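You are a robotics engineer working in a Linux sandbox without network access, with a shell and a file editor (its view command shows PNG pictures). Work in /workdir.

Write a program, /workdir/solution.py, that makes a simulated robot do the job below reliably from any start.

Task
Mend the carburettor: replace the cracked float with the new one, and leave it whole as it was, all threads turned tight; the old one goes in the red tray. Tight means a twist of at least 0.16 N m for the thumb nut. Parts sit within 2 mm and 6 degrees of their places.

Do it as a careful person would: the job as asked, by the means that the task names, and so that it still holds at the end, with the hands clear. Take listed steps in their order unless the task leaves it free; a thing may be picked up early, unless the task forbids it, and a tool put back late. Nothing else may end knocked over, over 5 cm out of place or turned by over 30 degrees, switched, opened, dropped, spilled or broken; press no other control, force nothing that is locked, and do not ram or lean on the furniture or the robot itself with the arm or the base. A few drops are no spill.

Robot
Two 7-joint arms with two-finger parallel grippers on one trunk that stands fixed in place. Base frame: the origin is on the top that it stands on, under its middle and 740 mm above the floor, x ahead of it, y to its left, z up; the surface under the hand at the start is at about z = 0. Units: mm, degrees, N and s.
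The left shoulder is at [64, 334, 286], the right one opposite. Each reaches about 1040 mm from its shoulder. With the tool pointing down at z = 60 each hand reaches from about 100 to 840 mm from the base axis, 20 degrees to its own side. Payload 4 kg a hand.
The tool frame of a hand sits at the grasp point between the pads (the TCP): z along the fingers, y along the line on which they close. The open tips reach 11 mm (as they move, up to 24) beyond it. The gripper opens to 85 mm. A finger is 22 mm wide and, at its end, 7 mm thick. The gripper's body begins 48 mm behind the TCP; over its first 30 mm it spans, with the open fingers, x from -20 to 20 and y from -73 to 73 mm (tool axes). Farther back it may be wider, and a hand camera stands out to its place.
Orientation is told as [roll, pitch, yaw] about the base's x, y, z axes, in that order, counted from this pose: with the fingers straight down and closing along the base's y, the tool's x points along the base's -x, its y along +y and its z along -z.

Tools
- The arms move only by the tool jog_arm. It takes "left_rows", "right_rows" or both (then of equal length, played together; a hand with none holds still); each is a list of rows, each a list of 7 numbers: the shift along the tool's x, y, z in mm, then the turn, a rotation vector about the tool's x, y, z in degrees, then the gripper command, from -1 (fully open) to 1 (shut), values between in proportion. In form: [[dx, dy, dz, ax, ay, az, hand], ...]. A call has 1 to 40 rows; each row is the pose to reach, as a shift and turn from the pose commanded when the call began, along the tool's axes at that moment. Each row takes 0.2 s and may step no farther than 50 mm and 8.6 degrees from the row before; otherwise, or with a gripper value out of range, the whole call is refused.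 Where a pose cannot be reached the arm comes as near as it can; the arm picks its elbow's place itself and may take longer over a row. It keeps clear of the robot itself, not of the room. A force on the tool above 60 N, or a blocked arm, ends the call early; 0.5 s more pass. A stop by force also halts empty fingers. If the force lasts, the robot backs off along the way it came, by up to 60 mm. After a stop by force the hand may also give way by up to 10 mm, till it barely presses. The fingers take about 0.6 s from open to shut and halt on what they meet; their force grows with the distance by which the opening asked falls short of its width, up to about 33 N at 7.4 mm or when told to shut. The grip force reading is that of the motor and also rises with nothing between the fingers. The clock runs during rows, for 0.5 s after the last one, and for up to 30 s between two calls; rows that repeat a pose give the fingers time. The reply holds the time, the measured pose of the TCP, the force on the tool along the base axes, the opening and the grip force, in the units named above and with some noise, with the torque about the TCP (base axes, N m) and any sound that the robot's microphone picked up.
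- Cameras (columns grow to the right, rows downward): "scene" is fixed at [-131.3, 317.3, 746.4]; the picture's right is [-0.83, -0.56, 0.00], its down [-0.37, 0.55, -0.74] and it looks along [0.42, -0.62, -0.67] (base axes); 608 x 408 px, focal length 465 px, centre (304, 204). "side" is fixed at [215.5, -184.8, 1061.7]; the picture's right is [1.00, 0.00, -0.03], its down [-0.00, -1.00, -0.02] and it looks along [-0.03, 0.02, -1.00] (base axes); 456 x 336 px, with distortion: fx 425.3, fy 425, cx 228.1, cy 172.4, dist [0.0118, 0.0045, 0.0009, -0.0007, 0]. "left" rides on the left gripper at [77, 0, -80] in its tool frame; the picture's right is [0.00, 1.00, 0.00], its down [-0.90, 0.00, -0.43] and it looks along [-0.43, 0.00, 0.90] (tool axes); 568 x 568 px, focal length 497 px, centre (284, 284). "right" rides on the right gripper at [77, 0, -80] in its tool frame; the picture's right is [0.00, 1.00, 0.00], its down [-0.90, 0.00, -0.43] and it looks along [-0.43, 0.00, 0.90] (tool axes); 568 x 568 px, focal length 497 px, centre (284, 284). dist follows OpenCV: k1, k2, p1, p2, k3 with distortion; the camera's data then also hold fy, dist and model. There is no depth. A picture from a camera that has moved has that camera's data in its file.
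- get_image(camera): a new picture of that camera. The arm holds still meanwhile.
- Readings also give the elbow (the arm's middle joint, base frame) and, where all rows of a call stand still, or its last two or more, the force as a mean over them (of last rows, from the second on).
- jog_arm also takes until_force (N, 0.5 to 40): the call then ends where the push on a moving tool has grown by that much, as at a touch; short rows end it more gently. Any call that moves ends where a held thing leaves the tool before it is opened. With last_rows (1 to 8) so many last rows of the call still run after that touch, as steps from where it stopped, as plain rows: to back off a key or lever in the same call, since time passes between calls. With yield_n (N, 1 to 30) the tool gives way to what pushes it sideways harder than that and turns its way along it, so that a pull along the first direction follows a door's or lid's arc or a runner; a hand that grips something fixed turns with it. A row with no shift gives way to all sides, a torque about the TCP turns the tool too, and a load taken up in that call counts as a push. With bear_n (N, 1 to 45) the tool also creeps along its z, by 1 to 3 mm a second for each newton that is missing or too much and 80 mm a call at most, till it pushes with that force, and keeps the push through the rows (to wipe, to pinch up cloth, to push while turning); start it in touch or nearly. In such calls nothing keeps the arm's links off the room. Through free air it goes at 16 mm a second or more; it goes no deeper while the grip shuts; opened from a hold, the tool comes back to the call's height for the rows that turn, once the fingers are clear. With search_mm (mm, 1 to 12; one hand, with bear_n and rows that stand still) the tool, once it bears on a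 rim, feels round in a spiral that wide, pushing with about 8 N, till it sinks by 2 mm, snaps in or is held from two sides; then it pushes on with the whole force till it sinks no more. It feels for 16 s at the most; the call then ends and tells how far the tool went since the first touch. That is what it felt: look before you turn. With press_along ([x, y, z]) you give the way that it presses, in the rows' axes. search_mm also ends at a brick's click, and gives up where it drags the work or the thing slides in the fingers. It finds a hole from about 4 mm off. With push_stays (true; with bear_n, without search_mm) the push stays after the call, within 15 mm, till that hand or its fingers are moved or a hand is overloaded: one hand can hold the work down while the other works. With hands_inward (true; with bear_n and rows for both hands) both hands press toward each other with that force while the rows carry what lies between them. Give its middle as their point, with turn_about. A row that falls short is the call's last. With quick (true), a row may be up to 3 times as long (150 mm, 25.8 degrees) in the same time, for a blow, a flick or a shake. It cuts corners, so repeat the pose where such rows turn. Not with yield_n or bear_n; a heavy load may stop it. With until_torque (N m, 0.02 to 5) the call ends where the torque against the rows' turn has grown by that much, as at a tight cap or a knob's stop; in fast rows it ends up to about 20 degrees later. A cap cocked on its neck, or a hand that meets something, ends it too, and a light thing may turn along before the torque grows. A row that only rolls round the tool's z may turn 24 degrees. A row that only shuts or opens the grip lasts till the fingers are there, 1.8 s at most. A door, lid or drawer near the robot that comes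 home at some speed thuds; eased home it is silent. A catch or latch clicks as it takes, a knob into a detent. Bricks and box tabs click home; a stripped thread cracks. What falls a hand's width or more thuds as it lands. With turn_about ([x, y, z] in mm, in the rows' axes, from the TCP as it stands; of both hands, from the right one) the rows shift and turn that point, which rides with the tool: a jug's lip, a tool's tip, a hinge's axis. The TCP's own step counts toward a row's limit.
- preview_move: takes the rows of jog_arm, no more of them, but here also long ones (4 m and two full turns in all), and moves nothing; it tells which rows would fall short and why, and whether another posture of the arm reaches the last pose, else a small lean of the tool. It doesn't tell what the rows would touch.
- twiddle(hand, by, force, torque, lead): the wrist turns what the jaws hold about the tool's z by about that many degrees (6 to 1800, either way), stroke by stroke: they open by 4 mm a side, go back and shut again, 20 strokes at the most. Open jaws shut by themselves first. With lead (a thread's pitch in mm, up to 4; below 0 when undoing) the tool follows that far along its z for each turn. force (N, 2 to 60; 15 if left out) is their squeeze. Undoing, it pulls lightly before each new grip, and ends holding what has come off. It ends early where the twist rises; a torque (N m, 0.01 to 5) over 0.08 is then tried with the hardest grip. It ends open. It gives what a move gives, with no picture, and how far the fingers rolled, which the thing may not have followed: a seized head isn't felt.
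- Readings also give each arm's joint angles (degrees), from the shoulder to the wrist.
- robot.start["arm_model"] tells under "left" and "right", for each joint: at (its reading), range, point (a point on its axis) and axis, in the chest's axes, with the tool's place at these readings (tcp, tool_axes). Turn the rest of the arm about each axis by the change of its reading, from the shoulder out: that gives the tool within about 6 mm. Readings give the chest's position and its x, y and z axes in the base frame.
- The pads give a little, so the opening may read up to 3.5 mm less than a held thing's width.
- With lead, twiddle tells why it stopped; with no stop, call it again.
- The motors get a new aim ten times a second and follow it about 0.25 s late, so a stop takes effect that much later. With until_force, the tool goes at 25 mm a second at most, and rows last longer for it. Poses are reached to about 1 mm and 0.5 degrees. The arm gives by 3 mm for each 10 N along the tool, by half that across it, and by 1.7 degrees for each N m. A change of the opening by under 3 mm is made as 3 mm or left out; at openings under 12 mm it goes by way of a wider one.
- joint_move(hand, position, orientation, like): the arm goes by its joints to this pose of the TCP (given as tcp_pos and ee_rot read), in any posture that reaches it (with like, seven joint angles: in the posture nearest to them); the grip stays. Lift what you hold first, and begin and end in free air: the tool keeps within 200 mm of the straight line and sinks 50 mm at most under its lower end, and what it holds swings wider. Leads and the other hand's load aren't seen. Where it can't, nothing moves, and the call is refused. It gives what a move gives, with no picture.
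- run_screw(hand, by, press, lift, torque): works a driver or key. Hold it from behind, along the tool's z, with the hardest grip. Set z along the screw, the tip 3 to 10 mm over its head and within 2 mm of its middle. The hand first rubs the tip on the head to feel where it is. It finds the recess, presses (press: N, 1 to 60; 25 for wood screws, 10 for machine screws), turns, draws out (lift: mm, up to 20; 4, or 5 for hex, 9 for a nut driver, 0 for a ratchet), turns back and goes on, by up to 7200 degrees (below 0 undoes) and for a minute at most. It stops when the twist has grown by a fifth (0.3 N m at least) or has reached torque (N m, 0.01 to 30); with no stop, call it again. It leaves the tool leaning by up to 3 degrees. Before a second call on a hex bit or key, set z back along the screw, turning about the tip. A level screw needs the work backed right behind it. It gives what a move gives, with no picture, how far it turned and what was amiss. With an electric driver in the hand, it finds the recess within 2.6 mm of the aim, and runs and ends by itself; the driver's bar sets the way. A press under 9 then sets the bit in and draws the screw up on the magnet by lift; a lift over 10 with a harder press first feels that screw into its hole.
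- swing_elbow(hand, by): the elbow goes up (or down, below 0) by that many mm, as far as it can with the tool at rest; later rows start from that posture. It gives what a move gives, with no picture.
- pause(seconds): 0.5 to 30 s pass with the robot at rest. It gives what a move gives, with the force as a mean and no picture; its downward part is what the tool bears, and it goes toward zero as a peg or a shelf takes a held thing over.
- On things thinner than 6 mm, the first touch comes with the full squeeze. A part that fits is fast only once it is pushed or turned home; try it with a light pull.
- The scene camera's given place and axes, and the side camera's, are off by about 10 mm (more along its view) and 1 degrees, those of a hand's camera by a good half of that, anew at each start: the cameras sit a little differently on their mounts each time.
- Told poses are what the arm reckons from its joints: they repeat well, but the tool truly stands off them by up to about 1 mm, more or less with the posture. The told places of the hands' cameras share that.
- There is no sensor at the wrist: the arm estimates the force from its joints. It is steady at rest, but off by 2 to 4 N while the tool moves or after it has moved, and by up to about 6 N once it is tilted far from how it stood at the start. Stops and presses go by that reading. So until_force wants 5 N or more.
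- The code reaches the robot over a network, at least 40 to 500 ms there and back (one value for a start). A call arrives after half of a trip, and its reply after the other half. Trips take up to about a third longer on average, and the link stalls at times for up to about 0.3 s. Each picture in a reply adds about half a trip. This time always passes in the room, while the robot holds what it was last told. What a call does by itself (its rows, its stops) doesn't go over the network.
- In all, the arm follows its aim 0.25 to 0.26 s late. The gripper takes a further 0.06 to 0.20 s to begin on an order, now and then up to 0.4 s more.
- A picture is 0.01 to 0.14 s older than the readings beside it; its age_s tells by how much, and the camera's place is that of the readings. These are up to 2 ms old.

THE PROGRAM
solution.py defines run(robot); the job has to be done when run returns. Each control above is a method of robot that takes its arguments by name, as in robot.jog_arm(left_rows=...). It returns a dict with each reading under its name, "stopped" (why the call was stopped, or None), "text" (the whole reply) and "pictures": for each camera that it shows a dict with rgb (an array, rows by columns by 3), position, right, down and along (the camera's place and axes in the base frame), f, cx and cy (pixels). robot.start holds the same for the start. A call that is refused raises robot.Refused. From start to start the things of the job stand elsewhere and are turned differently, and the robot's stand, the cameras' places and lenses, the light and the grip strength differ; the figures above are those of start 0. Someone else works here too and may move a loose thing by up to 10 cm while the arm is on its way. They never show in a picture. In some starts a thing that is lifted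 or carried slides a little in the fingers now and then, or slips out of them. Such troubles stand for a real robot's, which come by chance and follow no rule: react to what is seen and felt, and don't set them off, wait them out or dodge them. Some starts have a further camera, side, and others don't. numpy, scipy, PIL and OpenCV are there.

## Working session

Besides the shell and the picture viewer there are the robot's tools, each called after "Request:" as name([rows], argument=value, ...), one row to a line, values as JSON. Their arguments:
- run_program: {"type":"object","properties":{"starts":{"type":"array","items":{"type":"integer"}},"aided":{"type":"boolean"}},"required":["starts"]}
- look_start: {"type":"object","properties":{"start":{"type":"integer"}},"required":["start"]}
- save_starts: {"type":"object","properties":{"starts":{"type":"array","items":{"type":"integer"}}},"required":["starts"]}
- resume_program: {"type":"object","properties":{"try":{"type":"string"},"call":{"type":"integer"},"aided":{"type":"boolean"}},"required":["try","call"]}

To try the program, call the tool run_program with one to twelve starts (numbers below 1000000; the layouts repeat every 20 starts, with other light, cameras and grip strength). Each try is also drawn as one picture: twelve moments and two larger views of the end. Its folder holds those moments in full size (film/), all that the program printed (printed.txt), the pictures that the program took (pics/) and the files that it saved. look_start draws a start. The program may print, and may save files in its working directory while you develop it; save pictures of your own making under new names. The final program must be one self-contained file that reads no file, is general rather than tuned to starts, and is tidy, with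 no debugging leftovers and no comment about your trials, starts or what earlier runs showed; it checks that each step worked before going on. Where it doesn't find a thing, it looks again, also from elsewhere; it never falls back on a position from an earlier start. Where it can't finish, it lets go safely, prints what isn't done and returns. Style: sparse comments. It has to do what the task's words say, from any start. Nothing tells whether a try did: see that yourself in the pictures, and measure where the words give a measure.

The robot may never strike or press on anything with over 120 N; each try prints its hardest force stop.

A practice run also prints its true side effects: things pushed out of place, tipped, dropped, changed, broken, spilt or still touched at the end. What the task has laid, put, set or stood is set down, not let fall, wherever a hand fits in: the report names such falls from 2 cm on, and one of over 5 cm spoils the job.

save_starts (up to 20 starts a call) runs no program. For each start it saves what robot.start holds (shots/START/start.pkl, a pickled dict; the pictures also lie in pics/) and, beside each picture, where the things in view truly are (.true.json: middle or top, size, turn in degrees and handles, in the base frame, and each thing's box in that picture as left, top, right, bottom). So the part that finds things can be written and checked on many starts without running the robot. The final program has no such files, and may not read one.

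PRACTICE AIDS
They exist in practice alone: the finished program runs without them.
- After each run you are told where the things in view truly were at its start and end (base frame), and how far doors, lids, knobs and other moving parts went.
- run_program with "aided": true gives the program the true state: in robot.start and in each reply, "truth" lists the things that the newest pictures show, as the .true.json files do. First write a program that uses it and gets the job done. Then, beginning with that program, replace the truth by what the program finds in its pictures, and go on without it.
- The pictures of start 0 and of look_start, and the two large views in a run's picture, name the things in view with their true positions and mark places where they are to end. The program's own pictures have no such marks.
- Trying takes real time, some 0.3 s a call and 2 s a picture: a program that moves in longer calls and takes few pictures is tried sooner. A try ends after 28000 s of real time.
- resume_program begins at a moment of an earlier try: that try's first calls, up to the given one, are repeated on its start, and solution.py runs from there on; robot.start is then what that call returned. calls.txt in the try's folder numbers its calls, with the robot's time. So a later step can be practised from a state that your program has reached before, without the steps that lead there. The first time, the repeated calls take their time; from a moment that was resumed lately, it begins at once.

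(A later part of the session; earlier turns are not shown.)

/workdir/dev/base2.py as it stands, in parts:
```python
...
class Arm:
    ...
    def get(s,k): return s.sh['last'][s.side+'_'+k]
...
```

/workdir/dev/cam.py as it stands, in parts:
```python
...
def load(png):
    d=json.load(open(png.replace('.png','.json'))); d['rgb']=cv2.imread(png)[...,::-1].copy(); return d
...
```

View /tmp/m1.png

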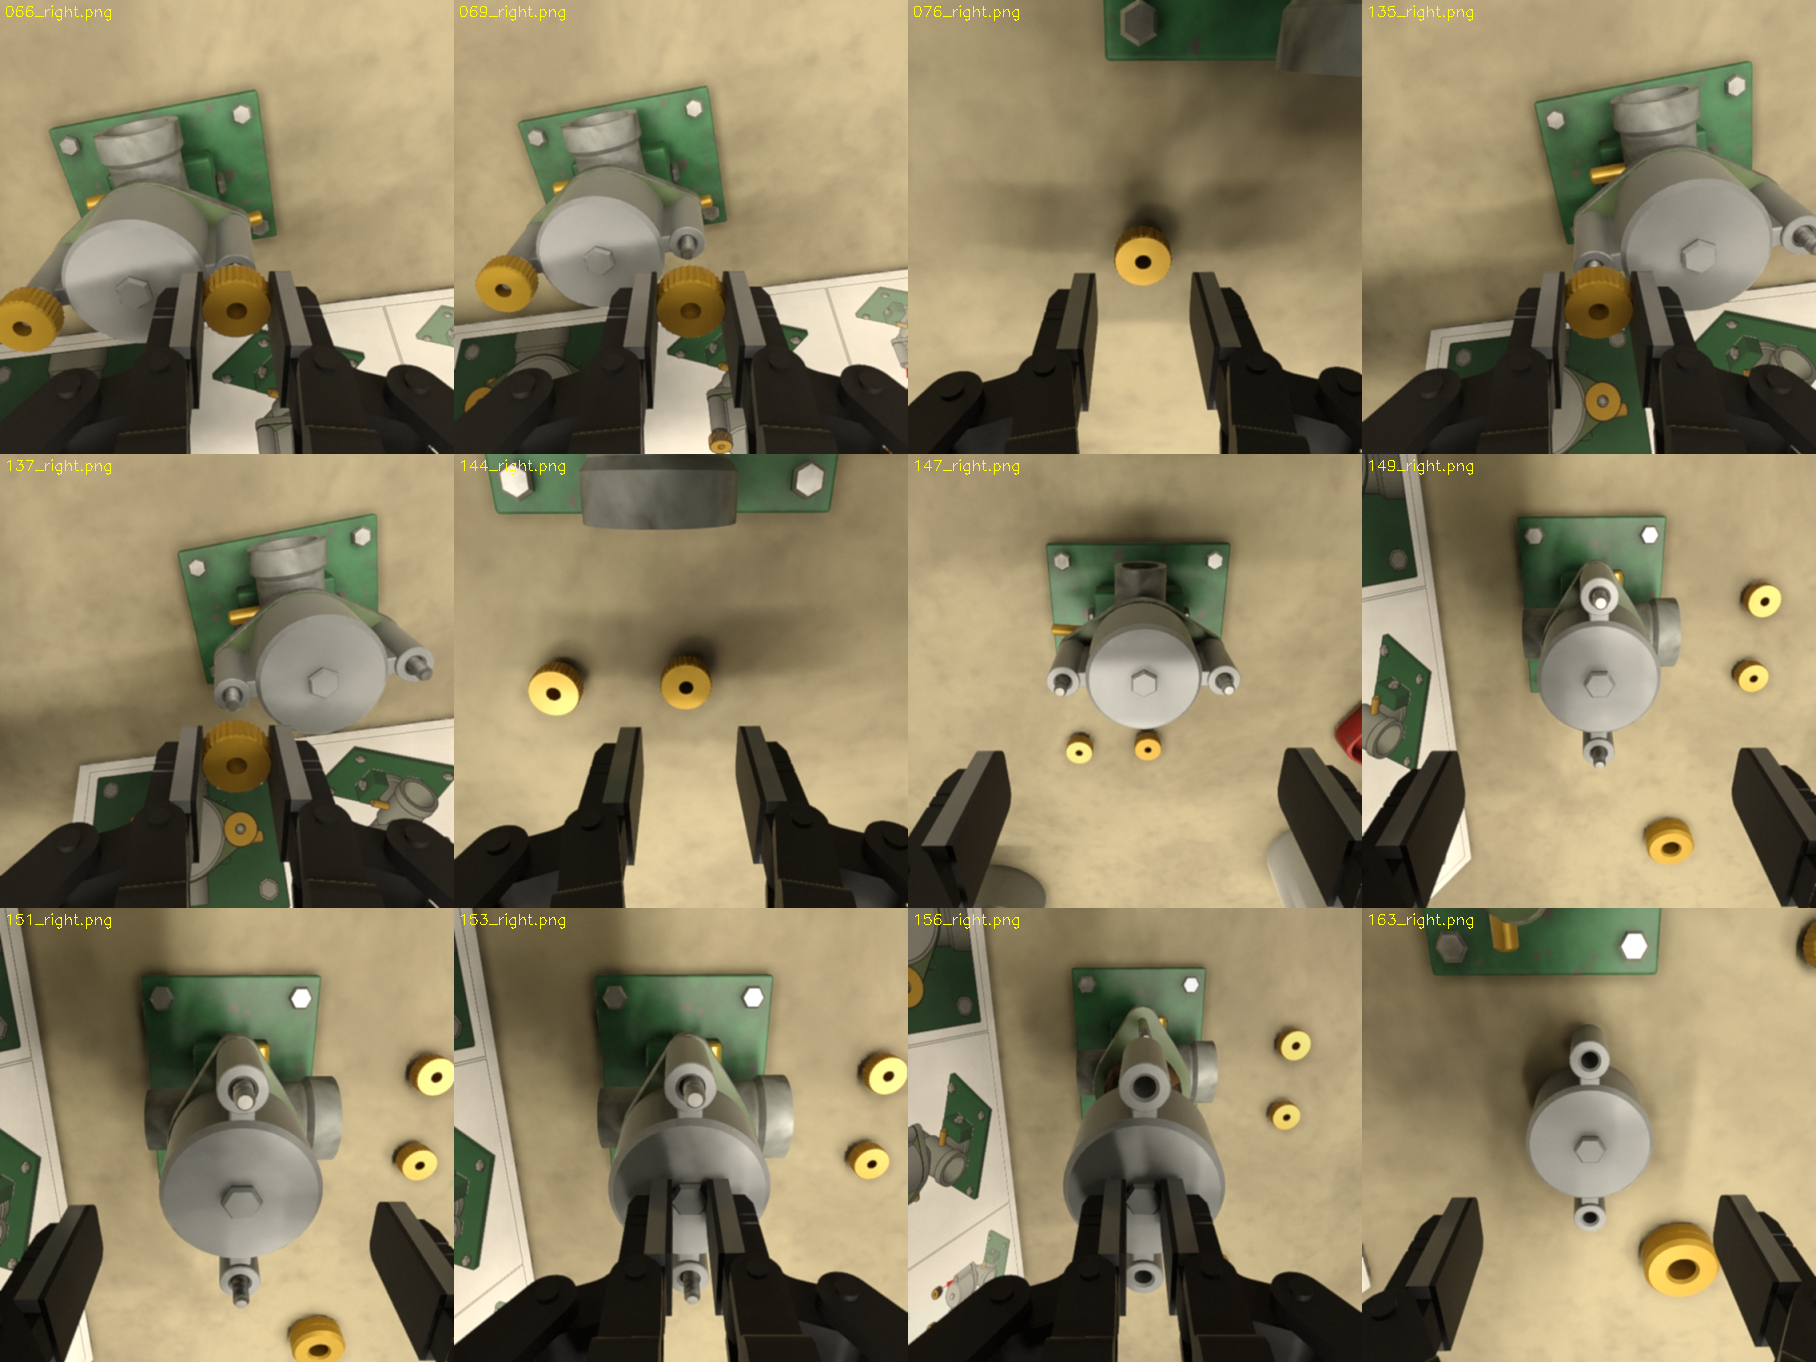

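View /tmp/m2.png

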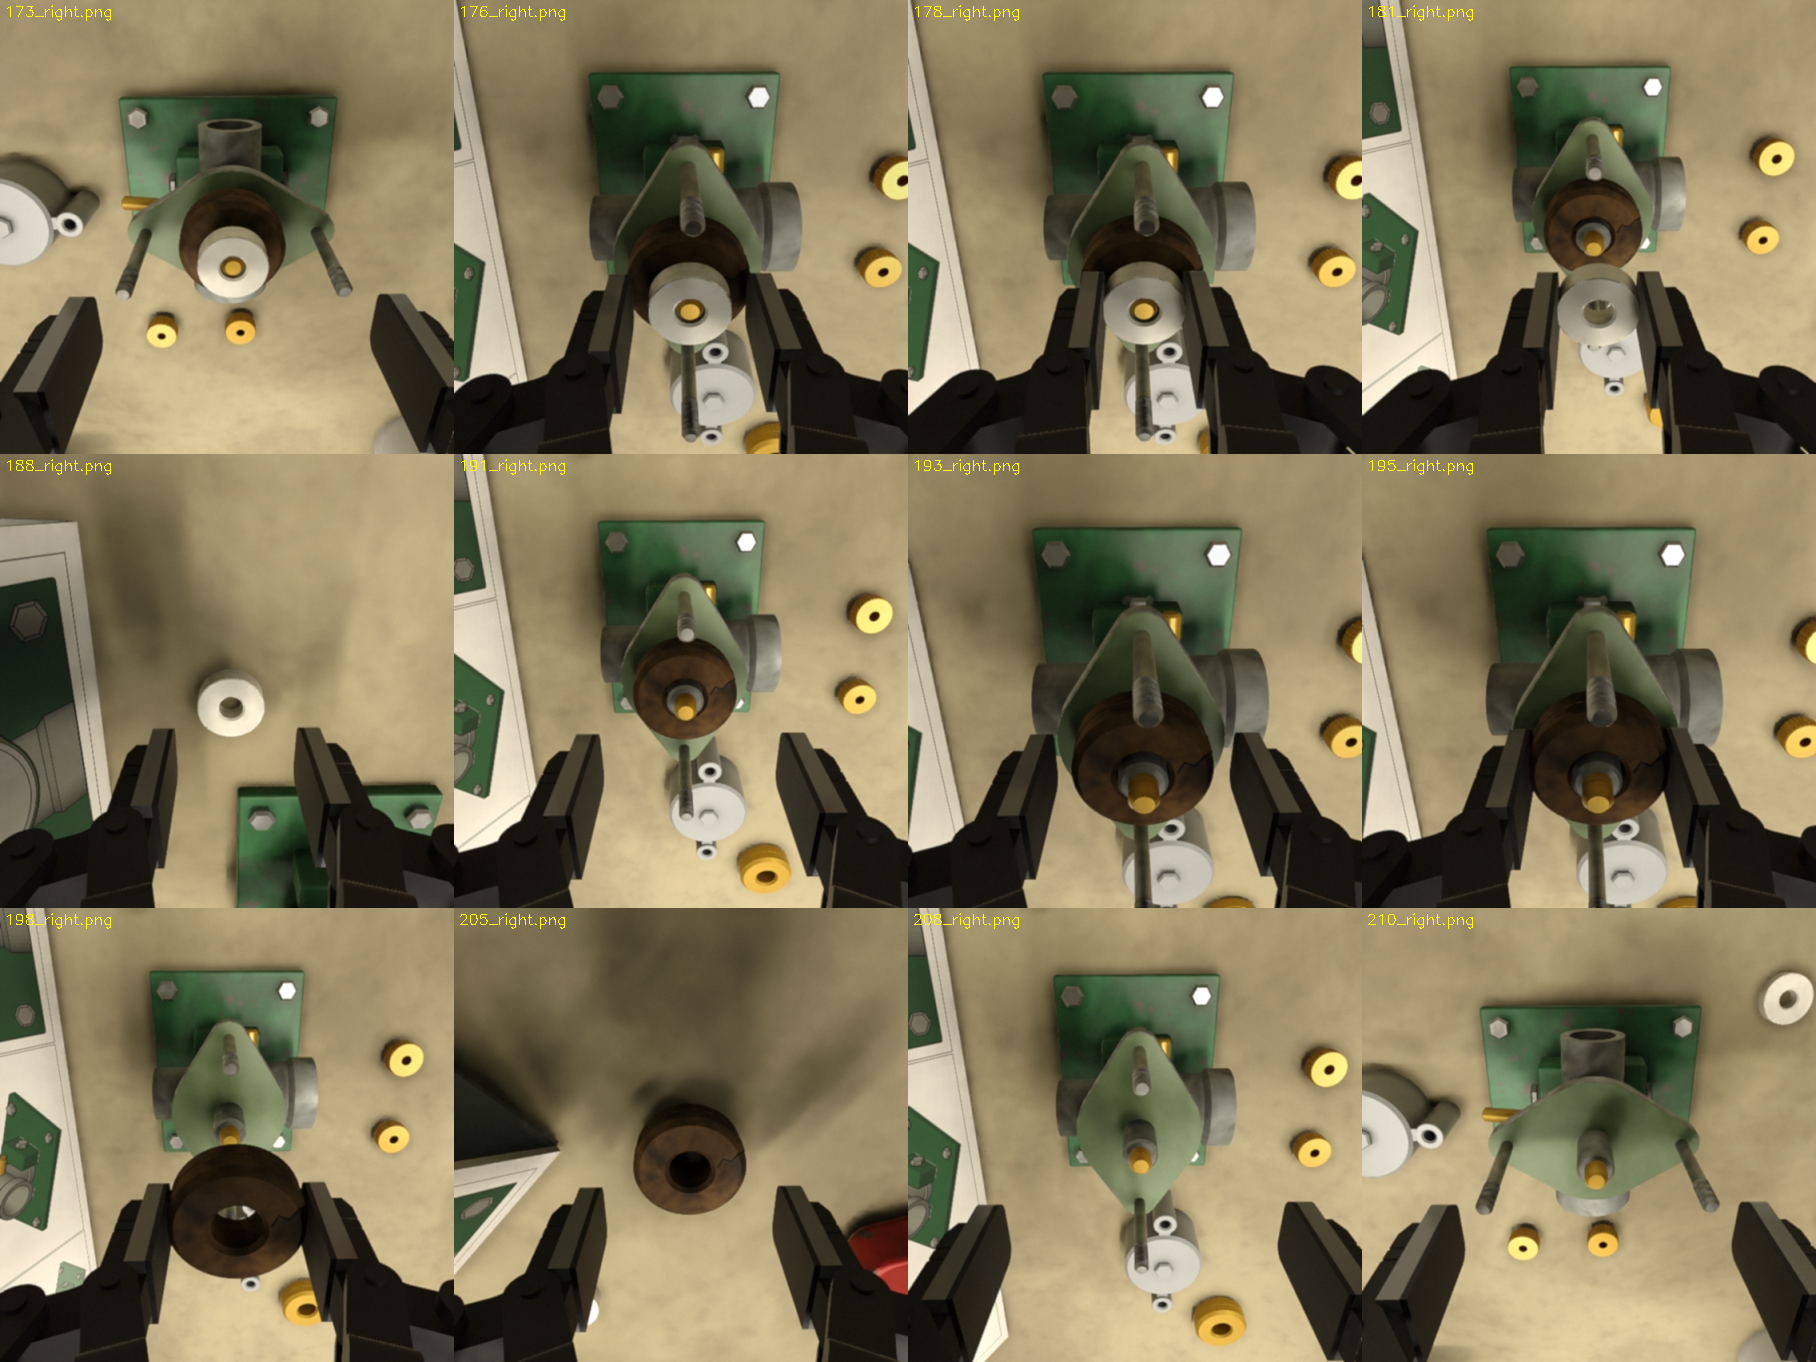

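```bash
cd /workdir; cat > dev/layouts.py <<'E'
import json,glob,pickle,numpy as np
def layout(s):
    T={}
    for f in glob.glob(f'/workdir/shots/{s}/pics/*.true.json'):
        for t in json.load(open(f))['things']:
            if 'centre' in t: T.setdefault(t['name'],t)
    return T
def start(s): return pickle.load(open(f'/workdir/shots/{s}/start.pkl','rb'))
if __name__=='__main__':
  for s in range(20):
    T=layout(s); S=start(s)
    d=lambda n:[int(np.hypot(T[n]['centre'][0]-60,T[n]['centre'][1]-y)) for y in (330,-330)]
    c=lambda n:[int(v) for v in T[n]['centre'][:2]]
    print(s,'carb',c('float chamber cover'),T['float chamber cover']['yaw'],d('float chamber cover'),'fl',c('new float'),d('new float'),'tray',c('red tray'),T['red tray']['yaw'],d('red tray'),'leaf',c('leaflet'),T['leaflet']['yaw'],'L',np.round(S['left_tcp_pos']).astype(int).tolist(),'R',np.round(S['right_tcp_pos']).astype(int).tolist(), list(S['pictures']))
E
python3 dev/layouts.py; cat runs/008_start0/printed.txt | cut -c1-250 | head -40
```

```text
0 carb [320, -150] -90.0 [545, 316] fl [249, 70] [321, 442] tray [216, -403] -123.0 [749, 172] leaf [526, -123] -92.0 L [456, -52, 368] R [426, -600, 306] ['scene', 'right', 'left', 'side']
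1 carb [320, -150] -90.0 [545, 316] fl [221, 7] [360, 373] tray [402, -443] -82.0 [845, 360] leaf [650, -196] -74.0 L [460, -1, 393] R [427, -646, 322] ['scene', 'right', 'left', 'side']
2 carb [320, -100] -90.0 [502, 347] fl [321, 87] [356, 491] tray [298, -289] -124.0 [663, 241] leaf [590, -203] -84.0 L [538, 83, 307] R [438, -448, 355] ['scene', 'right', 'left', 'side']
3 carb [270, -100] -90.0 [478, 311] fl [126, 51] [286, 386] tray [214, -349] -113.0 [696, 155] leaf [511, -204] -90.0 L [459, 23, 405] R [430, -457, 348] ['scene', 'right', 'left', 'side']
4 carb [550, 20] 0.0 [579, 602] fl [469, -89] [585, 474] tray [725, -98] 6.0 [790, 704] leaf [495, 299] -9.0 L [439, 138, 342] R [423, -178, 328] ['scene', 'right', 'left', 'side']
5 carb [320, -200] -90.0 [590, 290] fl [406, -89] [543, 421] tray [230, -383] -107.0 [732, 178] leaf [584, -317] -96.0 L [540, -66, 303] R [424, -599, 338] ['scene', 'right', 'left', 'side']
6 carb [262, -21] -45.0 [404, 369] fl [172, 201] [170, 542] tray [311, -193] -72.0 [580, 285] leaf [505, 194] -26.0 L [436, 147, 340] R [428, -169, 370] ['scene', 'right', 'left', 'side']
7 carb [270, -50] -90.0 [434, 350] fl [138, 60] [281, 397] tray [211, -281] -112.0 [629, 158] leaf [530, -60] -84.0 L [457, 51, 403] R [311, -211, 407] ['scene', 'right', 'left', 'side']
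8 carb [320, -150] -90.0 [545, 316] fl [236, 63] [319, 430] tray [294, -399] -115.0 [765, 243] leaf [623, -108] -110.0 L [541, -44, 280] R [412, -427, 394] ['scene', 'right', 'left', 'side']
picked t 333.7 [248.7, 69.6, 26.3] [0.0, 0.0, 90.0] err [-0.3 -0.4  0.3] F [1.6, 1.7, 1.8] T [-0.11, 0.03, 0.45] w 43.7 32.4 J [63, 41, -2, 107, 3, 32, -157] | 
float off 1,0 t 344.5 [320.2, -149.1, 110.3] [0.0, -0.1, 90.0] err [0. 0. 0.] F [0.9, 0.5, 1.3] T [-0.03, 0.19, 0.15] w 43.7 32.7 J [38, 20, 5, 127, -3, 34, -121] | stopped in row 20 (right hand): the force on the tool changed by as much as was asked
float off 2,0 t 350.2 [321.9, -150.4, 129.8] [0.2, 0.0, 90.0] err [0. 0. 0.] F [-1.1, 0.9, 3.1] T [-0.02, 0.0, 0.23] w 43.7 33.0 J [38, 17, 5, 125, -3, 38, -121] | stopped in row 11 (right hand): the force on the tool changed by as much as was asked;
float off 3,0 t 354.4 [323.5, -150.3, 131.1] [0.1, 0.0, 90.0] err [0. 0. 0.] F [0.1, 0.3, 1.8] T [-0.03, -0.08, 0.29] w 43.7 32.6 J [38, 17, 5, 125, -3, 38, -121] | stopped in row 10 (right hand): the force on the tool changed by as much as was asked
float off 0,1 t 360.9 [320.3, -149.1, 110.3] [0.0, 0.0, 90.0] err [0. 0. 0.] F [1.2, 1.0, 1.5] T [-0.06, 0.19, 0.41] w 43.7 32.5 J [39, 20, 5, 127, -3, 34, -121] | stopped in row 20 (right hand): the force on the tool changed by as much as was asked;
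float off 0,2 t 367.6 [320.1, -149.1, 110.6] [0.1, 0.0, 89.9] err [0. 0. 0.] F [0.0, 0.3, 2.1] T [0.15, -0.08, 0.24] w 43.7 33.1 J [39, 20, 5, 127, -3, 34, -121] | stopped in row 20 (right hand): the force on the tool changed by as much as was asked;
float off 0,3 t 372.4 [319.9, -146.2, 131.2] [0.1, 0.0, 90.0] err [0. 0. 0.] F [1.0, 2.4, 0.5] T [-0.23, 0.05, 0.29] w 43.7 33.4 J [40, 17, 6, 125, -3, 38, -122] | stopped in row 10 (right hand): the force on the tool changed by as much as was asked;
float off 0,0 t 378.8 [320.2, -149.4, 110.1] [0.0, 0.0, 90.0] err [0. 0. 0.] F [-1.3, 1.3, 1.6] T [-0.08, -0.26, 0.28] w 43.7 32.5 J [39, 20, 6, 127, -4, 34, -121] | stopped in row 20 (right hand): the force on the tool changed by as much as was aske
 t 384.9 [319.6, -150.4, 110.2] [0.1, 0.0, 90.0] err [0. 0. 0.] F [0.1, 1.1, 1.2] T [-0.1, -0.26, 0.12] w 43.7 33.0 J [39, 20, 6, 127, -4, 34, -120] | stopped in row 20 (right hand): the force on the tool changed by as much as was asked; the commande
    TRUTH new float [320.0, -150.0, 93.0] [44.0, 44.0, 18.0] y170.0 t0; baffle ring [370.0, -260.0, 5.0] [27.0, 27.0, 9.0] y-90.0 t0; float chamber cover [302.0, -20.0, 20.0] [92.0, 56.0, 40.0] y-90.0 t0; thumb nut [200.0, -100.0, 7.0] [23.0, 23.0, 1
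picked t 392.6 [371.4, -260.3, 24.8] [-0.2, 0.1, 90.0] err [ 0.4 -0.3  0.3] F [0.6, 1.1, 1.4] T [-0.1, 0.06, 0.34] w 26.9 32.5 J [18, 33, 7, 131, -13, 16, -89] | 
ring off 1,0 t 400.3 [320.0, -150.3, 129.8] [-0.2, 0.1, 90.0] err [0. 0. 0.] F [-0.7, 1.4, 1.2] T [-0.18, -0.19, 0.24] w 26.9 32.5 J [41, 17, 8, 126, -4, 38, -120] | stopped in row 8 (right hand): the force on the tool changed by as much as was asked
ring off 2,0 t 403.6 [323.5, -149.4, 138.3] [-0.2, 0.1, 90.0] err [0. 0. 0.] F [0.9, 1.2, 0.7] T [-0.03, -0.05, 0.21] w 26.9 32.2 J [42, 16, 9, 124, -3, 40, -120] | stopped in row 5 (right hand): the force on the tool changed by as much as was asked;
ring off 3,0 t 406.8 [322.6, -149.8, 138.3] [-0.2, 0.1, 90.0] err [0. 0. 0.] F [0.9, 1.4, 0.3] T [-0.24, -0.03, 0.29] w 26.9 32.7 J [42, 16, 9, 124, -3, 40, -120] | stopped in row 5 (right hand): the force on the tool changed by as much as was asked;
ring off 0,1 t 410.7 [319.9, -150.1, 129.7] [-0.2, 0.1, 90.0] err [0. 0. 0.] F [0.0, 0.2, -0.1] T [-0.05, -0.1, 0.11] w 26.9 32.4 J [42, 17, 8, 126, -4, 38, -120] | stopped in row 8 (right hand): the force on the tool changed by as much as was asked;
ring off 0,2 t 414.1 [320.2, -146.6, 138.4] [-0.2, 0.1, 90.0] err [0. 0. 0.] F [-0.2, 1.5, 0.4] T [-0.07, -0.16, 0.21] w 26.9 33.0 J [42, 16, 9, 124, -3, 40, -121] | stopped in row 5 (right hand): the force on the tool changed by as much as was asked
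ring off 0,3 t 417.1 [320.0, -147.0, 138.0] [-0.2, 0.1, 90.0] err [0. 0. 0.] F [-0.2, 0.4, 1.3] T [-0.01, -0.03, 0.13] w 26.9 32.7 J [42, 16, 9, 124, -3, 40, -121] | stopped in row 5 (right hand): the force on the tool changed by as much as was asked
ring off 0,0 t 421.0 [319.7, -150.1, 129.7] [-0.2, 0.1, 90.0] err [0. 0. 0.] F [0.5, -0.2, 1.5] T [0.19, -0.06, 0.05] w 26.9 32.7 J [42, 17, 9, 126, -4, 38, -120] | stopped in row 8 (right hand): the force on the tool changed by as much as was asked;
 t 424.5 [319.7, -150.2, 129.8] [-0.2, 0.1, 90.0] err [0. 0. 0.] F [-0.2, 0.5, 1.8] T [-0.1, 0.02, 0.26] w 26.9 32.9 J [42, 17, 9, 126, -4, 38, -120] | stopped in row 9 (right hand): the force on the tool changed by as much as was asked; the commande
    TRUTH new float [320.0, -150.0, 93.0] [44.0, 44.0, 18.0] y170.0 t0; baffle ring [320.0, -150.0, 110.0] [27.0, 27.0, 9.0] y-90.0 t0; float chamber cover [302.0, -20.0, 20.0] [92.0, 56.0, 40.0] y-90.0 t0; thumb nut [200.0, -100.0, 7.0] [23.0, 23.0,
picked t 432.5 [302.3, -20.7, 37.7] [0.1, -0.1, 90.0] err [ 0.3 -0.7 -0.3] F [0.6, 0.4, 1.0] T [-0.16, 0.05, 0.26] w 55.6 32.7 J [54, 36, 4, 116, -5, 28, -137] | 
cover off 1,0 t 443.9 [320.8, -150.0, 121.8] [0.1, -0.1, 90.0] err [0. 0. 0.] F [0.1, 0.7, 2.3] T [-0.38, 0.13, 0.22] w 55.6 33.3 J [42, 18, 10, 126, -6, 36, -118] | stopped in row 27 (right hand): the force on the tool changed by as much as was aske
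cover off 2,0 t 448.1 [323.0, -150.1, 167.6] [0.1, -0.1, 90.0] err [0. 0. 0.] F [0.1, 0.2, 1.4] T [-0.13, -0.06, 0.15] w 55.6 32.9 J [43, 13, 11, 122, -4, 46, -120] | stopped in row 5 (right hand): the force on the tool changed by as much as was aske
cover off 3,0 t 451.3 [322.3, -150.4, 167.0] [0.2, -0.1, 90.0] err [0. 0. 0.] F [-0.3, 0.6, -0.5] T [0.08, -0.03, 0.23] w 55.6 32.8 J [43, 13, 11, 122, -4, 46, -120] | stopped in row 6 (right hand): the force on the tool changed by as much as was ask
cover off 0,1 t 454.9 [320.1, -149.6, 165.1] [0.2, 0.2, 89.9] err [0. 0. 0.] F [-0.8, -1.9, 1.1] T [0.07, -0.07, 0.05] w 55.6 32.7 J [44, 13, 11, 122, -3, 46, -121] | stopped in row 7 (right hand): the force on the tool changed by as much as was aske
cover off 0,2 t 458.8 [320.0, -147.0, 167.5] [0.1, 0.0, 90.0] err [0. 0. 0.] F [1.1, 1.8, 0.7] T [-0.08, 0.11, 0.21] w 55.6 32.4 J [44, 13, 11, 122, -3, 46, -121] | stopped in row 6 (right hand): the force on the tool changed by as much as was asked;
cover off 0,3 t 461.9 [319.8, -148.3, 166.3] [0.1, -0.1, 90.0] err [0. 0. 0.] F [-0.1, -0.2, 1.3] T [-0.07, -0.12, 0.37] w 55.6 32.7 J [44, 13, 11, 122, -4, 46, -121] | stopped in row 5 (right hand): the force on the tool changed by as much as was as
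cover off 0,0 t 469.4 [320.5, -149.3, 121.6] [0.1, -0.1, 90.0] err [0.5 0.7 2.6] F [-0.1, -0.3, 6.0] T [-0.1, -0.03, 0.29] w 55.6 32.4 J [42, 18, 10, 126, -6, 36, -118] | 
 t 477.4 [320.3, -149.5, 121.5] [0.1, -0.1, 90.0] err [0. 0. 0.] F [0.3, 0.9, 0.4] T [0.02, 0.0, 0.31] w 55.6 32.6 J [42, 18, 10, 126, -6, 36, -118] | stopped in row 27 (right hand): the force on the tool changed by as much as was asked; the commande
    TRUTH new float [320.0, -150.0, 93.0] [44.0, 44.0, 18.0] y170.0 t0; baffle ring [320.0, -150.0, 110.0] [27.0, 27.0, 9.0] y-90.0 t0; float chamber cover [321.0, -149.0, 104.0] [92.0, 56.0, 40.0] y-90.0 t0; thumb nut [200.0, -100.0, 7.0] [23.0, 23.
picked t 486.9 [199.8, -99.9, 26.1] [0.1, 0.1, 179.9] err [-0.2  0.1 -0.4] F [-1.1, 2.3, 1.7] T [-0.29, -0.17, 0.16] w 22.9 32.8 J [57, 31, -2, 139, 8, 10, -67] | 
nut off 1,0 t 494.1 [321.8, -111.1, 156.0] [0.1, 0.1, 179.9] err [0. 0. 0.] F [0.9, 0.8, 0.8] T [-0.06, -0.05, 0.22] w 22.9 32.7 J [38, 17, -2, 119, 1, 45, -41] | stopped in row 6 (right hand): the force on the tool changed by as much as was asked; t
nut off 2,0 t 497.2 [322.2, -112.1, 155.9] [0.1, 0.1, 179.9] err [0. 0. 0.] F [1.1, 2.1, 0.6] T [-0.36, -0.01, 0.24] w 22.9 32.5 J [38, 17, -2, 119, 1, 45, -41] | stopped in row 5 (right hand): the force on the tool changed by as much as was asked; t
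nut off 3,0 t 500.3 [322.8, -111.7, 156.0] [0.1, 0.1, 179.9] err [0. 0. 0.] F [0.2, 1.9, 0.9] T [-0.02, -0.1, 0.13] w 22.9 33.4 J [38, 17, -2, 119, 1, 45, -41] | stopped in row 5 (right hand): the force on the tool changed by as much as was asked; th
nut off 0,1 t 503.7 [319.9, -111.9, 152.1] [0.1, 0.1, 179.9] err [0. 0. 0.] F [1.7, 2.1, 1.9] T [-0.32, 0.08, 0.26] w 22.9 32.7 J [38, 17, -2, 119, 1, 44, -41] | stopped in row 6 (right hand): the force on the tool changed by as much as was asked; th
nut off 0,2 t 506.7 [320.1, -109.4, 156.1] [0.1, 0.1, 179.9] err [0. 0. 0.] F [-0.5, 1.1, 0.3] T [-0.17, 0.02, 0.15] w 22.9 33.0 J [38, 17, -3, 119, 1, 45, -42] | stopped in row 5 (right hand): the force on the tool changed by as much as was asked; t
nut off 0,3 t 509.8 [320.1, -109.1, 156.1] [0.1, 0.1, 179.9] err [0. 0. 0.] F [0.1, 0.8, 1.4] T [-0.08, 0.05, 0.28] w 22.9 33.1 J [38, 17, -3, 119, 1, 45, -42] | stopped in row 5 (right hand): the force on the tool changed by as much as was asked; th
nut off 0,0 t 513.0 [320.1, -112.1, 152.4] [0.1, 0.1, 179.9] err [0. 0. 0.] F [1.4, 0.5, 1.4] T [0.04, 0.06, 0.21] w 22.9 32.8 J [38, 17, -3, 119, 1, 44, -41] | stopped in row 6 (right hand): the force on the tool changed by as much as was asked; the
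    TRUTH new float [320.0, -150.0, 93.0] [44.0, 44.0, 18.0] y170.0 t0; baffle ring [320.0, -150.0, 110.0] [27.0, 27.0, 9.0] y-90.0 t0; float chamber cover [321.0, -149.0, 104.0] [92.0, 56.0, 40.0] y-90.0 t0; thumb nut [319.0, -113.0, 141.0] [23.0, 2Traceback (most recent call last):
  File "/workdir/dev/layouts.py", line 14, in <module>
    print(s,'carb',c('float chamber cover'),T['float chamber cover']['yaw'],d('float chamber cover'),'fl',c('new float'),d('new float'),'tray',c('red tray'),T['red tray']['yaw'],d('red tray'),'leaf',c('leaflet'),T['leaflet']['yaw'],'L',np.round(S['left_tcp_pos']).astype(int).tolist(),'R',np.round(S['right_tcp_pos']).astype(int).tolist(), list(S['pictures']))
                                                                                                                                               ~^^^^^^^^^^^^
  File "/workdir/dev/layouts.py", line 13, in <lambda>
    c=lambda n:[int(v) for v in T[n]['centre'][:2]]
                                ~^^^
KeyError: 'red tray'
```

```bash
cd /workdir; grep -l tray shots/9/pics/*.true.json; python3 -c "
import json,glob
for f in glob.glob('shots/9/pics/*.true.json'):
    print(f,[ (t['name'],t.get('centre',t.get('top'))) for t in json.load(open(f))['things']])
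"
python3 - <<'E'
import re
s=open('/workdir/dev/layouts.py').read()
s=s.replace("            if 'centre' in t: T.setdefault(t['name'],t)\n","            t.setdefault('centre',t.get('top')); T.setdefault(t['name'],t)\n")
open('/workdir/dev/layouts.py','w').write(s)
E
python3 dev/layouts.py | tail -11
```

```text
shots/9/pics/000_left.true.json
shots/9/pics/000_right.true.json
shots/9/pics/000_scene.true.json
shots/9/pics/000_side.true.json
shots/9/pics/000_side.true.json [('new float', [466.0, -89.0, 9.0]), ('float chamber cover', [450.0, 20.0, 104.0]), ('thumb nut', [412.0, 20.0, 127.0]), ('thumb nut', [488.0, 20.0, 127.0]), ('red tray', [753.0, 56.0, 4.0]), ('leaflet', [386.0, 252.0, 133.0])]
shots/9/pics/000_scene.true.json [('new float', [466.0, -89.0, 9.0]), ('float chamber cover', [450.0, 20.0, 104.0]), ('thumb nut', [412.0, 20.0, 127.0]), ('thumb nut', [488.0, 20.0, 127.0]), ('red tray', [753.0, 56.0, 4.0]), ('leaflet', [386.0, 252.0, 133.0])]
shots/9/pics/000_right.true.json [('new float', [466.0, -89.0, 9.0]), ('float chamber cover', [450.0, 20.0, 104.0]), ('thumb nut', [412.0, 20.0, 127.0]), ('thumb nut', [488.0, 20.0, 127.0]), ('red tray', [753.0, 56.0, 4.0]), ('leaflet', [386.0, 252.0, 133.0])]
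shots/9/pics/000_left.true.json [('new float', [466.0, -89.0, 9.0]), ('float chamber cover', [450.0, 20.0, 104.0]), ('thumb nut', [412.0, 20.0, 127.0]), ('thumb nut', [488.0, 20.0, 127.0]), ('red tray', [753.0, 56.0, 4.0]), ('leaflet', [386.0, 252.0, 133.0])]
9 carb [450, 20] 0.0 [498, 524] fl [466, -89] [583, 472] tray [753, 56] -37.0 [745, 793] leaf [386, 252] 15.0 L [349, 141, 405] R [351, -137, 376] ['scene', 'right', 'left', 'side']
10 carb [320, -150] -90.0 [545, 316] fl [188, -110] [458, 254] tray [291, -430] -114.0 [794, 251] leaf [610, -99] -77.0 L [457, -46, 409] R [435, -549, 319] ['scene', 'right', 'left', 'side']
11 carb [550, -20] -180.0 [602, 579] fl [715, 145] [680, 809] tray [300, -113] 161.0 [503, 323] leaf [647, -285] -175.0 L [357, 120, 378] R [423, -179, 308] ['scene', 'right', 'left', 'side']
12 carb [320, -100] -90.0 [502, 347] fl [236, -34] [404, 344] tray [326, -327] -97.0 [708, 266] leaf [574, -198] -74.0 L [459, -30, 390] R [328, -322, 400] ['scene', 'right', 'left', 'side']
13 carb [450, 20] 0.0 [498, 524] fl [601, 18] [624, 643] tray [738, -78] 16.0 [791, 723] leaf [395, 334] -4.0 L [436, 148, 328] R [432, -157, 356] ['scene', 'right', 'left', 'side']
14 carb [500, 30] 180.0 [532, 568] fl [774, -14] [792, 780] tray [347, -54] -157.0 [479, 398] leaf [462, -303] 173.0 L [351, 134, 394] R [421, -186, 377] ['scene', 'right', 'left', 'side']
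15 carb [270, -150] -90.0 [523, 276] fl [327, 95] [355, 501] tray [364, -368] -79.0 [761, 306] leaf [567, -157] -93.0 L [543, -16, 279] R [358, -514, 356] ['scene', 'right', 'left', 'side']
16 carb [270, -50] -90.0 [434, 350] fl [251, 92] [305, 463] tray [252, -328] -63.0 [685, 192] leaf [579, -113] -75.0 L [538, 81, 335] R [357, -289, 370] ['scene', 'right', 'left', 'side']
17 carb [270, -100] -90.0 [478, 311] fl [253, 32] [355, 410] tray [246, -250] -99.0 [609, 202] leaf [582, -55] -87.0 L [460, -13, 373] R [355, -293, 364] ['scene', 'right', 'left', 'side']
18 carb [370, -150] -90.0 [571, 358] fl [416, 7] [480, 490] tray [346, -368] -101.0 [754, 288] leaf [674, -108] -71.0 L [542, -39, 304] R [429, -414, 397] ['scene', 'right', 'left', 'side']
19 carb [550, 20] 0.0 [579, 602] fl [378, -20] [472, 444] tray [702, -48] -2.0 [745, 701] leaf [452, 224] -14.0 L [356, 123, 401] R [358, -115, 371] ['scene', 'right', 'left', 'side']
```

```bash
cd /workdir; grep -h -o "stopped[^|]*" runs/*/printed.txt | sed 's/row [0-9]*/row N/' | cut -c1-260 | sort | uniq -c | sort -rn | head; cat runs/007_start0/calls.txt | head -8
cat > dev/p0_head.py <<'E'
"""Replace the carburettor's cracked float, using one arm and its hand camera."""
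import itertools
from typing import NamedTuple

import cv2
import numpy as np
from scipy import ndimage, optimize
from scipy.spatial.transform import Rotation

UP = np.array([0.0, 0.0, 1.0])


class Trouble(Exception):
    """A step that cannot be finished."""


class Slipped(Exception):
    """The held part has left the fingers."""


def spin(vector):
    return Rotation.from_rotvec(vector, degrees=True).as_matrix()


def turn_of(matrix):
    return Rotation.from_matrix(matrix).as_rotvec(degrees=True)


def toward(angle):
    return np.array([np.cos(np.radians(angle)), np.sin(np.radians(angle)), 0.0])


def bearing(vector):
    return float(np.degrees(np.arctan2(vector[1], vector[0])))


def wrap(angle, period=360.0):
    return (angle + period / 2) % period - period / 2


def at(point, z):
    return np.array([point[0], point[1], z], float)


def apart(a, b):
    return float(np.hypot(a[0] - b[0], a[1] - b[1]))
E
cat > dev/p3_motion.py <<'E'


# ---------------------------------------------------------------- the arm

class Pose(NamedTuple):
    """TCP, the direction in which the camera stands out, and the fingers' lean away from the shoulder."""
    p: np.ndarray
    heading: float
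    lean: float = 0.0

    def level(self, z):
        return self._replace(p=at(self.p, z))

    def shifted(self, by):
        return self._replace(p=self.p + by)


class Arm:
    WRIST, NEAREST, FARTHEST = 310.0, 275.0, 716.0
    FLIP = np.diag([-1.0, 1.0, -1.0])

    def __init__(self, robot, side):
        self.robot, self.side, self.state = robot, side, robot.start
        joints = robot.start["arm_model"][side]["point"]
        self.shoulder = at(joints[0], joints[1][2]) + robot.start["chest position"]
        self.jaws, self.loaded = -1.0, False
        self.sync()

    def read(self, name):
        return np.array(self.state[f"{self.side}_{name}"], float)

    @property
    def p(self):
        return self.read("tcp_pos")

    @property
    def axes(self):
        return Rotation.from_euler("xyz", self.read("ee_rot"), degrees=True).as_matrix() @ self.FLIP

    @property
    def width(self):
        return float(self.read("width"))

    def sync(self):
        """Take the measured pose for the commanded one."""
        self.aim = (self.p, self.axes)
        out = self.outward(self.p)
        lean = float(np.degrees(np.arcsin(self.axes[:, 2] @ toward(out))))
        heading = bearing(spin(np.cross(UP, toward(out)) * lean) @ self.axes[:, 0])
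        wrist = self.read("joint angles")[6] * (1 if self.side == "right" else -1)
        self.pose = Pose(self.p, out + wrist + wrap(heading - out - wrist), lean)

    def outward(self, p):
        return bearing(p - self.shoulder)

    def axes_of(self, pose):
        tilt = spin(np.cross(toward(self.outward(pose.p)), UP) * pose.lean)
        return tilt @ spin(UP * (pose.heading - 180)) @ self.FLIP

    def lean_for(self, p):
        """The least lean at which the wrist is neither too near the shoulder nor too far from it."""
        for lean in sorted(range(-45, 46), key=abs):
            out = apart(p, self.shoulder) - self.WRIST * np.sin(np.radians(lean))
            up = p[2] + self.WRIST * np.cos(np.radians(lean)) - self.shoulder[2]
            if out >= self.NEAREST - max(0.0, up - 50) / 3 and np.hypot(out, up) <= self.FARTHEST:
                return float(lean)
        return None

    def pose_at(self, p, twist):
        lean = self.lean_for(p)
        if lean is None:
            raise Trouble("a place is out of reach")
        return Pose(np.array(p, float), self.outward(p) + twist, lean)

    def twist(self, pose=None):
        pose = pose or self.pose
        return pose.heading - self.outward(pose.p)

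    def call(self, name, **arguments):
        self.state = getattr(self.robot, name)(**arguments)
        return self.state

    def play(self, rows, **options):
        rows = [[float(v) for v in (*row, self.jaws)] for row in rows]
        reply = self.call("jog_arm", **{self.side + "_rows": rows}, **options)
        p, axes = self.aim
        self.aim = (p + axes @ rows[-1][:3], axes @ spin(rows[-1][3:6]))
        return reply

    def follow(self, poses, **options):
        """Run through the poses, one a row; False if the arm was stopped or fell short."""
        while poses:
            p, axes = self.aim
            count = min(40, next((i for i, q in enumerate(poses) if abs(q.heading - self.pose.heading) > 160), 40))
            part, poses = poses[:count], poses[count:]
            reply = self.play([[*axes.T @ (q.p - p), *turn_of(axes.T @ self.axes_of(q))] for q in part], **options)
            self.pose = part[-1]
            if reply["stopped"] or "out of reach" in reply["text"]:
                self.sync()
                return False
        return True

    @staticmethod
    def steps(a, b, step):
        turn = np.hypot(b.heading - a.heading, 1.5 * (b.lean - a.lean))
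        count = int(max(1, np.ceil(np.linalg.norm(b.p - a.p) / step), np.ceil(turn / 7)))
        return [Pose(*(u + (v - u) * k / count for u, v in zip(a, b))) for k in range(1, count + 1)]

    def move(self, *poses, step=35, **options):
        legs = zip((self.pose, *poses), poses)
        return self.follow([q for a, b in legs for q in self.steps(a, b, step)], **options)

    def settle(self, within=0.25):
        """Take up the servo's standing error."""
        for _ in range(4):
            skew = np.linalg.norm(turn_of(self.axes.T @ self.axes_of(self.pose)))
            if np.linalg.norm(self.p - self.pose.p) <= within and skew < 0.35:
                return
            self.aim = (self.p, self.axes)
            self.follow([self.pose])

    def open_to(self, width):
        self.jaws = float(np.clip(1 - 2 * width / 85, -1, 1))
        self.play([[0] * 6])
E
cat > dev/p2_room.py <<'E'


# ---------------------------------------------------------------- free space

LEAFLET = (420.0, 193.0, 265.0)


def hand_balls(opening):
    """The hand and wrist as balls in the tool frame: x, y, z, radius."""
    half = opening / 2
    fingers = [(x, side * y, z, r) for side in (-1, 1) for x in (-5, 5) for y, z, r in (
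        (half + 4, 16, 7), (half + 4, 2, 7), (half + 8, -14, 10), (half + 16, -34, 12), (half / 2 + 38, -62, 15))]
    body = [(0, 0, -75, 28), (0, 0, -115, 45), (90, 0, -88, 26), (55, 0, -100, 18), (-50, 0, -108, 26), (50, 0, -155, 50)]
    return np.array(fingers + body + [(0, 0, -z, 52) for z in range(160, 341, 60)], float)


class Room:
    """What stands on the table: upright cylinders (place, radius, height) and the leaning leaflet."""

    def __init__(self, shoulders):
        self.posts = {"mast": (np.zeros(3), 65.0, 400.0)}
        self.posts.update({f"shoulder {i}": (s, 55.0, 330.0) for i, s in enumerate(shoulders)})
        self.leaflet = None

    def gap(self, points, without=()):
        gaps = [np.maximum(np.linalg.norm(points[..., :2] - place[:2], axis=-1) - radius, points[..., 2] - height)
                for name, (place, radius, height) in self.posts.items() if name not in without]
        if self.leaflet is not None:
            foot, facing = self.leaflet
            width, depth, height = LEAFLET
            across, behind, z = (points - foot) @ toward(facing + 90), (foot - points) @ toward(facing), points[..., 2]
            face = (z * depth - behind * height) / np.hypot(depth, height)
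            gaps.append(np.max([abs(across) - width / 2, -behind, behind - depth, z - height, face], axis=0))
        return np.min(gaps, axis=0)

    def clearance(self, arm, pose, opening, without=()):
        balls = hand_balls(opening)
        return float(np.min(self.gap(pose.p + balls[:, :3] @ arm.axes_of(pose).T, without) - balls[:, 3]))
E
cat > dev/dbg.py <<'E'


import pickle as _pickle, time as _time
class Spy:
    def __init__(s, robot):
        s._r = robot; s.start = robot.start; s.Refused = robot.Refused; s.log = []; s.last = robot.start; s.tag = ''; s.truth = robot.start.get('truth')
    def __getattr__(s, name):
        def f(**kw):
            o = getattr(s._r, name)(**kw)
            if name not in ('get_image', 'preview_move'): s.last = o
            if o.get('truth') is not None: s.truth = o['truth']
            e = {k: v for k, v in o.items() if k != 'pictures'}
            s.log.append(dict(n=len(s.log) + 1, call=name, kw=kw, tag=s.tag, out=e))
            x = extra(o)
            if name not in ('get_image',) and x and 'as much as was asked' not in x: print('   !', len(s.log), name, s.last['t'], x[:400])
            return o
        return f
    def save(s):
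        _pickle.dump(dict(start={k: v for k, v in s.start.items() if k != 'pictures'}, log=s.log), open('log.pkl', 'wb'))
def extra(o):
    known = ('left_', 'right_', 'chest', 't:', 'right joints allow', 'left joints allow')
    return ' | '.join(l for l in o['text'].split('\n') if l and not l.startswith(known))
def truth(spy, name):
    return [t for t in spy.truth or [] if t['name'] == name and 'centre' in t]
def show(arm, tag=''):
    print(tag, 't', arm.state['t'], arm.p, 'err', np.round(arm.p - arm.pose.p, 1), 'tw', round(arm.twist()), 'lean', round(arm.pose.lean), 'w', arm.width, 'J', [round(j) for j in arm.read('joint angles')], 'E', np.round(arm.read('elbow')))
E
cat > dev/e9.py <<'E'


def run(robot):
    spy = Spy(robot)
    try: job(spy)
    finally: spy.save()

def job(spy):
    T = {}
    for t in spy.truth:
        t.setdefault('centre', t.get('top')); T.setdefault(t['name'], t)
    P = lambda n: at(T[n]['centre'], 0)
    carb, flo, tray = P('float chamber cover'), P('new float'), P('red tray'); cyaw = T['float chamber cover']['yaw']
    arms = [Arm(spy, s) for s in ('left', 'right')]
    room = Room([a.shoulder for a in arms])
    facing = T['leaflet']['yaw'] - 90
    room.leaflet = (P('leaflet') + toward(facing) * 96.5, facing)
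    room.posts.update(carb=(carb, 60, 136), tray=(tray, 85, 28), flo=(flo, 22, 18))
    arm = arms[0] if room.leaflet[0][1] < -100 and abs(wrap(facing - 90)) < 50 else arms[1]
    idle = arms[1] if arm is arms[0] else arms[0]
    print('arm', arm.side)
    show(idle, 'idle')
    rest = at(idle.shoulder + toward(np.sign(idle.shoulder[1]) * 5) * 270, 430)
    idle.move(idle.pose.level(max(idle.p[2], 350)), Pose(rest, idle.outward(rest) + np.clip(idle.twist(), -140, 140)), step=45)
    show(idle, 'idle')
    def pic(tag, cam=None):
        spy.tag = tag; spy.get_image(camera=cam or arm.side); spy.tag = ''
    arm.move(arm.pose.level(max(arm.p[2], 330)))
    for z, tws in ((310, (-100, 0, 100)), (205, (100, 0, -100))):
        for tw in tws:
            arm.move(arm.pose_at(at(carb, z), tw), step=45); show(arm, 'cal'); pic('cal')
    pic('scene', 'scene')
    for sgn in (1, -1):
        n = carb + sgn * 38 * toward(cyaw)
        for tw in (-100 * sgn, 100 * sgn):
            arm.move(arm.pose_at(at(n, 170), tw)); show(arm, 'near')
            for k in range(3):
                arm.aim = (arm.p, arm.axes); arm.follow([arm.pose]); print('    settle', np.round(arm.p - arm.pose.p, 1), np.round(turn_of(arm.axes.T @ arm.axes_of(arm.pose)), 1))
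            pic('near')
    def best(p, z, opening, without):
        lean = max(arm.lean_for(at(p, z)), arm.lean_for(at(p, z + 60)), key=abs)
        c = [Pose(at(p, z + abs(lean) * .2), arm.outward(p) + tw, lean) for tw in ([0] if lean else range(-120, 121, 15))]
        return max(c, key=lambda q: min(room.clearance(arm, q, opening, without), 30) - abs(arm.twist(q)) * .02)
    def high(q, z=190):
        return Pose(at(q.p, z), q.heading, max(q.lean, arm.lean_for(at(q.p, z)), key=abs))
    def where():
        t = truth(spy, 'new float')
        return t and (t[0]['centre'], t[0]['tilt'], t[0]['yaw'])
    for rep in range(3):
        for k in range(3):
            g = best(flo, 26, 60, ['flo'])
            arm.jaws = 1 - 2 * 60 / 85
            arm.move(high(arm.pose), high(g), high(g, 120)); pic('float_hi'); show(arm, f'hi clr {room.clearance(arm, g, 60, ["flo"]):.0f} {where()}')
            if not where():
                pic('scene', 'scene')
            if not where() or where()[1] > 20: print('LOST', where()); return
            if apart(where()[0], flo) > 2:
                print('MOVED', flo, where()); flo = at(where()[0], 0); continue
            arm.move(high(g, 60)); pic('float_lo')
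            if not where() or apart(where()[0], flo) > 2:
                print('MOVED LOW', flo, where()); continue
            arm.move(g, step=10, until_force=10); arm.settle(); pic('float_at'); show(arm, f'at {where()}')
            if where() and apart(where()[0], flo) <= 2: break
            print('MOVED AT', flo, where())
        arm.open_to(0); pic('float_held'); show(arm, f'grip {where()}')
        mid = at(carb, 190)
        legs = [high(g, 60), high(g), Pose(mid, arm.outward(mid) + arm.twist(g), g.lean), high(g), Pose(mid, arm.outward(mid) + arm.twist(g), g.lean), high(g), high(g, 45)]
        for q in legs:
            ok = arm.move(q); pic('float_carry')
            w = where()
            print('   carry', arm.state['t'], ok, 'w', arm.width, 'rel', w and np.round(arm.axes.T @ (w[0] - arm.p), 1), w)
            if arm.width < 30: break
        if arm.width < 30:
            print('DROPPED'); arm.call('pause', seconds=3); arm.open_to(85); arm.move(high(arm.pose, 250)); pic('dropped'); print(where()); pic('scene', 'scene'); print(where())
            if not where(): return
            flo = at(where()[0], 0)
            if where()[0][2] > 12: return
            continue
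        arm.move(g.shifted(-UP * 2), step=2, until_force=6); show(arm, 'put')
        arm.open_to(60); arm.move(high(g, 70)); pic('float_put'); print('   put', where())
        flo = at(where()[0], 0)
    lean = arm.lean_for(at(tray, 36))
    g = Pose(at(tray, 36), arm.outward(tray), lean)
    arm.move(high(arm.pose), high(g)); pic('tray'); show(arm, f'tray clr {room.clearance(arm, g, 56, ["tray"]):.0f} {[t["centre"] for t in truth(spy, "red tray")]}')
    arm.move(g.level(65)); pic('tray'); show(arm, f'tray {[t["centre"] for t in truth(spy, "red tray")]}')
    arm.move(high(g))
E
cat dev/p0_head.py dev/p2_room.py dev/p3_motion.py dev/dbg.py dev/e9.py > solution.py; python3 -c "import solution"
```

```text
     36 stopped in row N (right hand): the force on the tool changed by as much as was asked; the commanded pose now lies on the row's line, as far along as the tool got
      3 stopped: the twist at the wrist rose to the torque asked for
      1 stopped: it has come off its thread and is still held t 249.9 right [320.6, -111.6, 158.9] [0.9, 1.8, 90.4] F [-0.5, 0.4, -0.6] T [0.06, -0.16, 0.18] w 22.9 32.9 J [-10.2, 54.5, -91.5, 115.4, 55.5, 78.3, 169.0] stop it has come off its thread and is still held
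      1 stopped': None, 'text': 'every row Nis in reach', 'every row is in reach': '', 'truth': [{'name': 'new float', 'centre': [249.0, 70.0, 9.0], 'size': [44.0, 44.0, 18.0], 'yaw': 170.0, 'tilt': 0, 'foot_top_z': [0.0, 18.0]}, {'name': 'float chamber cover', 'centr
      1 stopped': None, 'text': "right hand would fall short: row N (row 1: the arm would meet the robot's body; short by 650.0 mm and 0.0 degrees; no clear posture reaches the last pose from here)", 'right hand would fall short': "row 1 (row 1: the arm would meet the
      1 stopped': None, 'text': "right hand would fall short: row N (row 1: the arm would meet the robot's body; short by 0.0 mm and 235.0 degrees; another posture of the arm reaches the last pose)", 'right hand would fall short': "row 1 (row 1: the arm would meet the
      1 stopped', 'text', 't', 'left_tcp_pos', 'left_ee_rot', 'left_wrist_force', 'left_wrist_torque', 'left_width', 'left_finger_force', 'left_joint angles', 'left_elbow', 'right_tcp_pos', 'right_ee_rot', 'right_wrist_force', 'right_wrist_torque', 'right_width', 'rig
      1 stopped in row N (right hand): the torque grew by the amount asked; the commanded pose is now the measured one
1 2.3 s jog_arm
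2 3.5 s jog_arm
3 8.7 s jog_arm
4 10.6 s jog_arm
5 12.1 s pause
6 13.1 s jog_arm
7 14.7 s pause
8 16.4 s jog_arm
```

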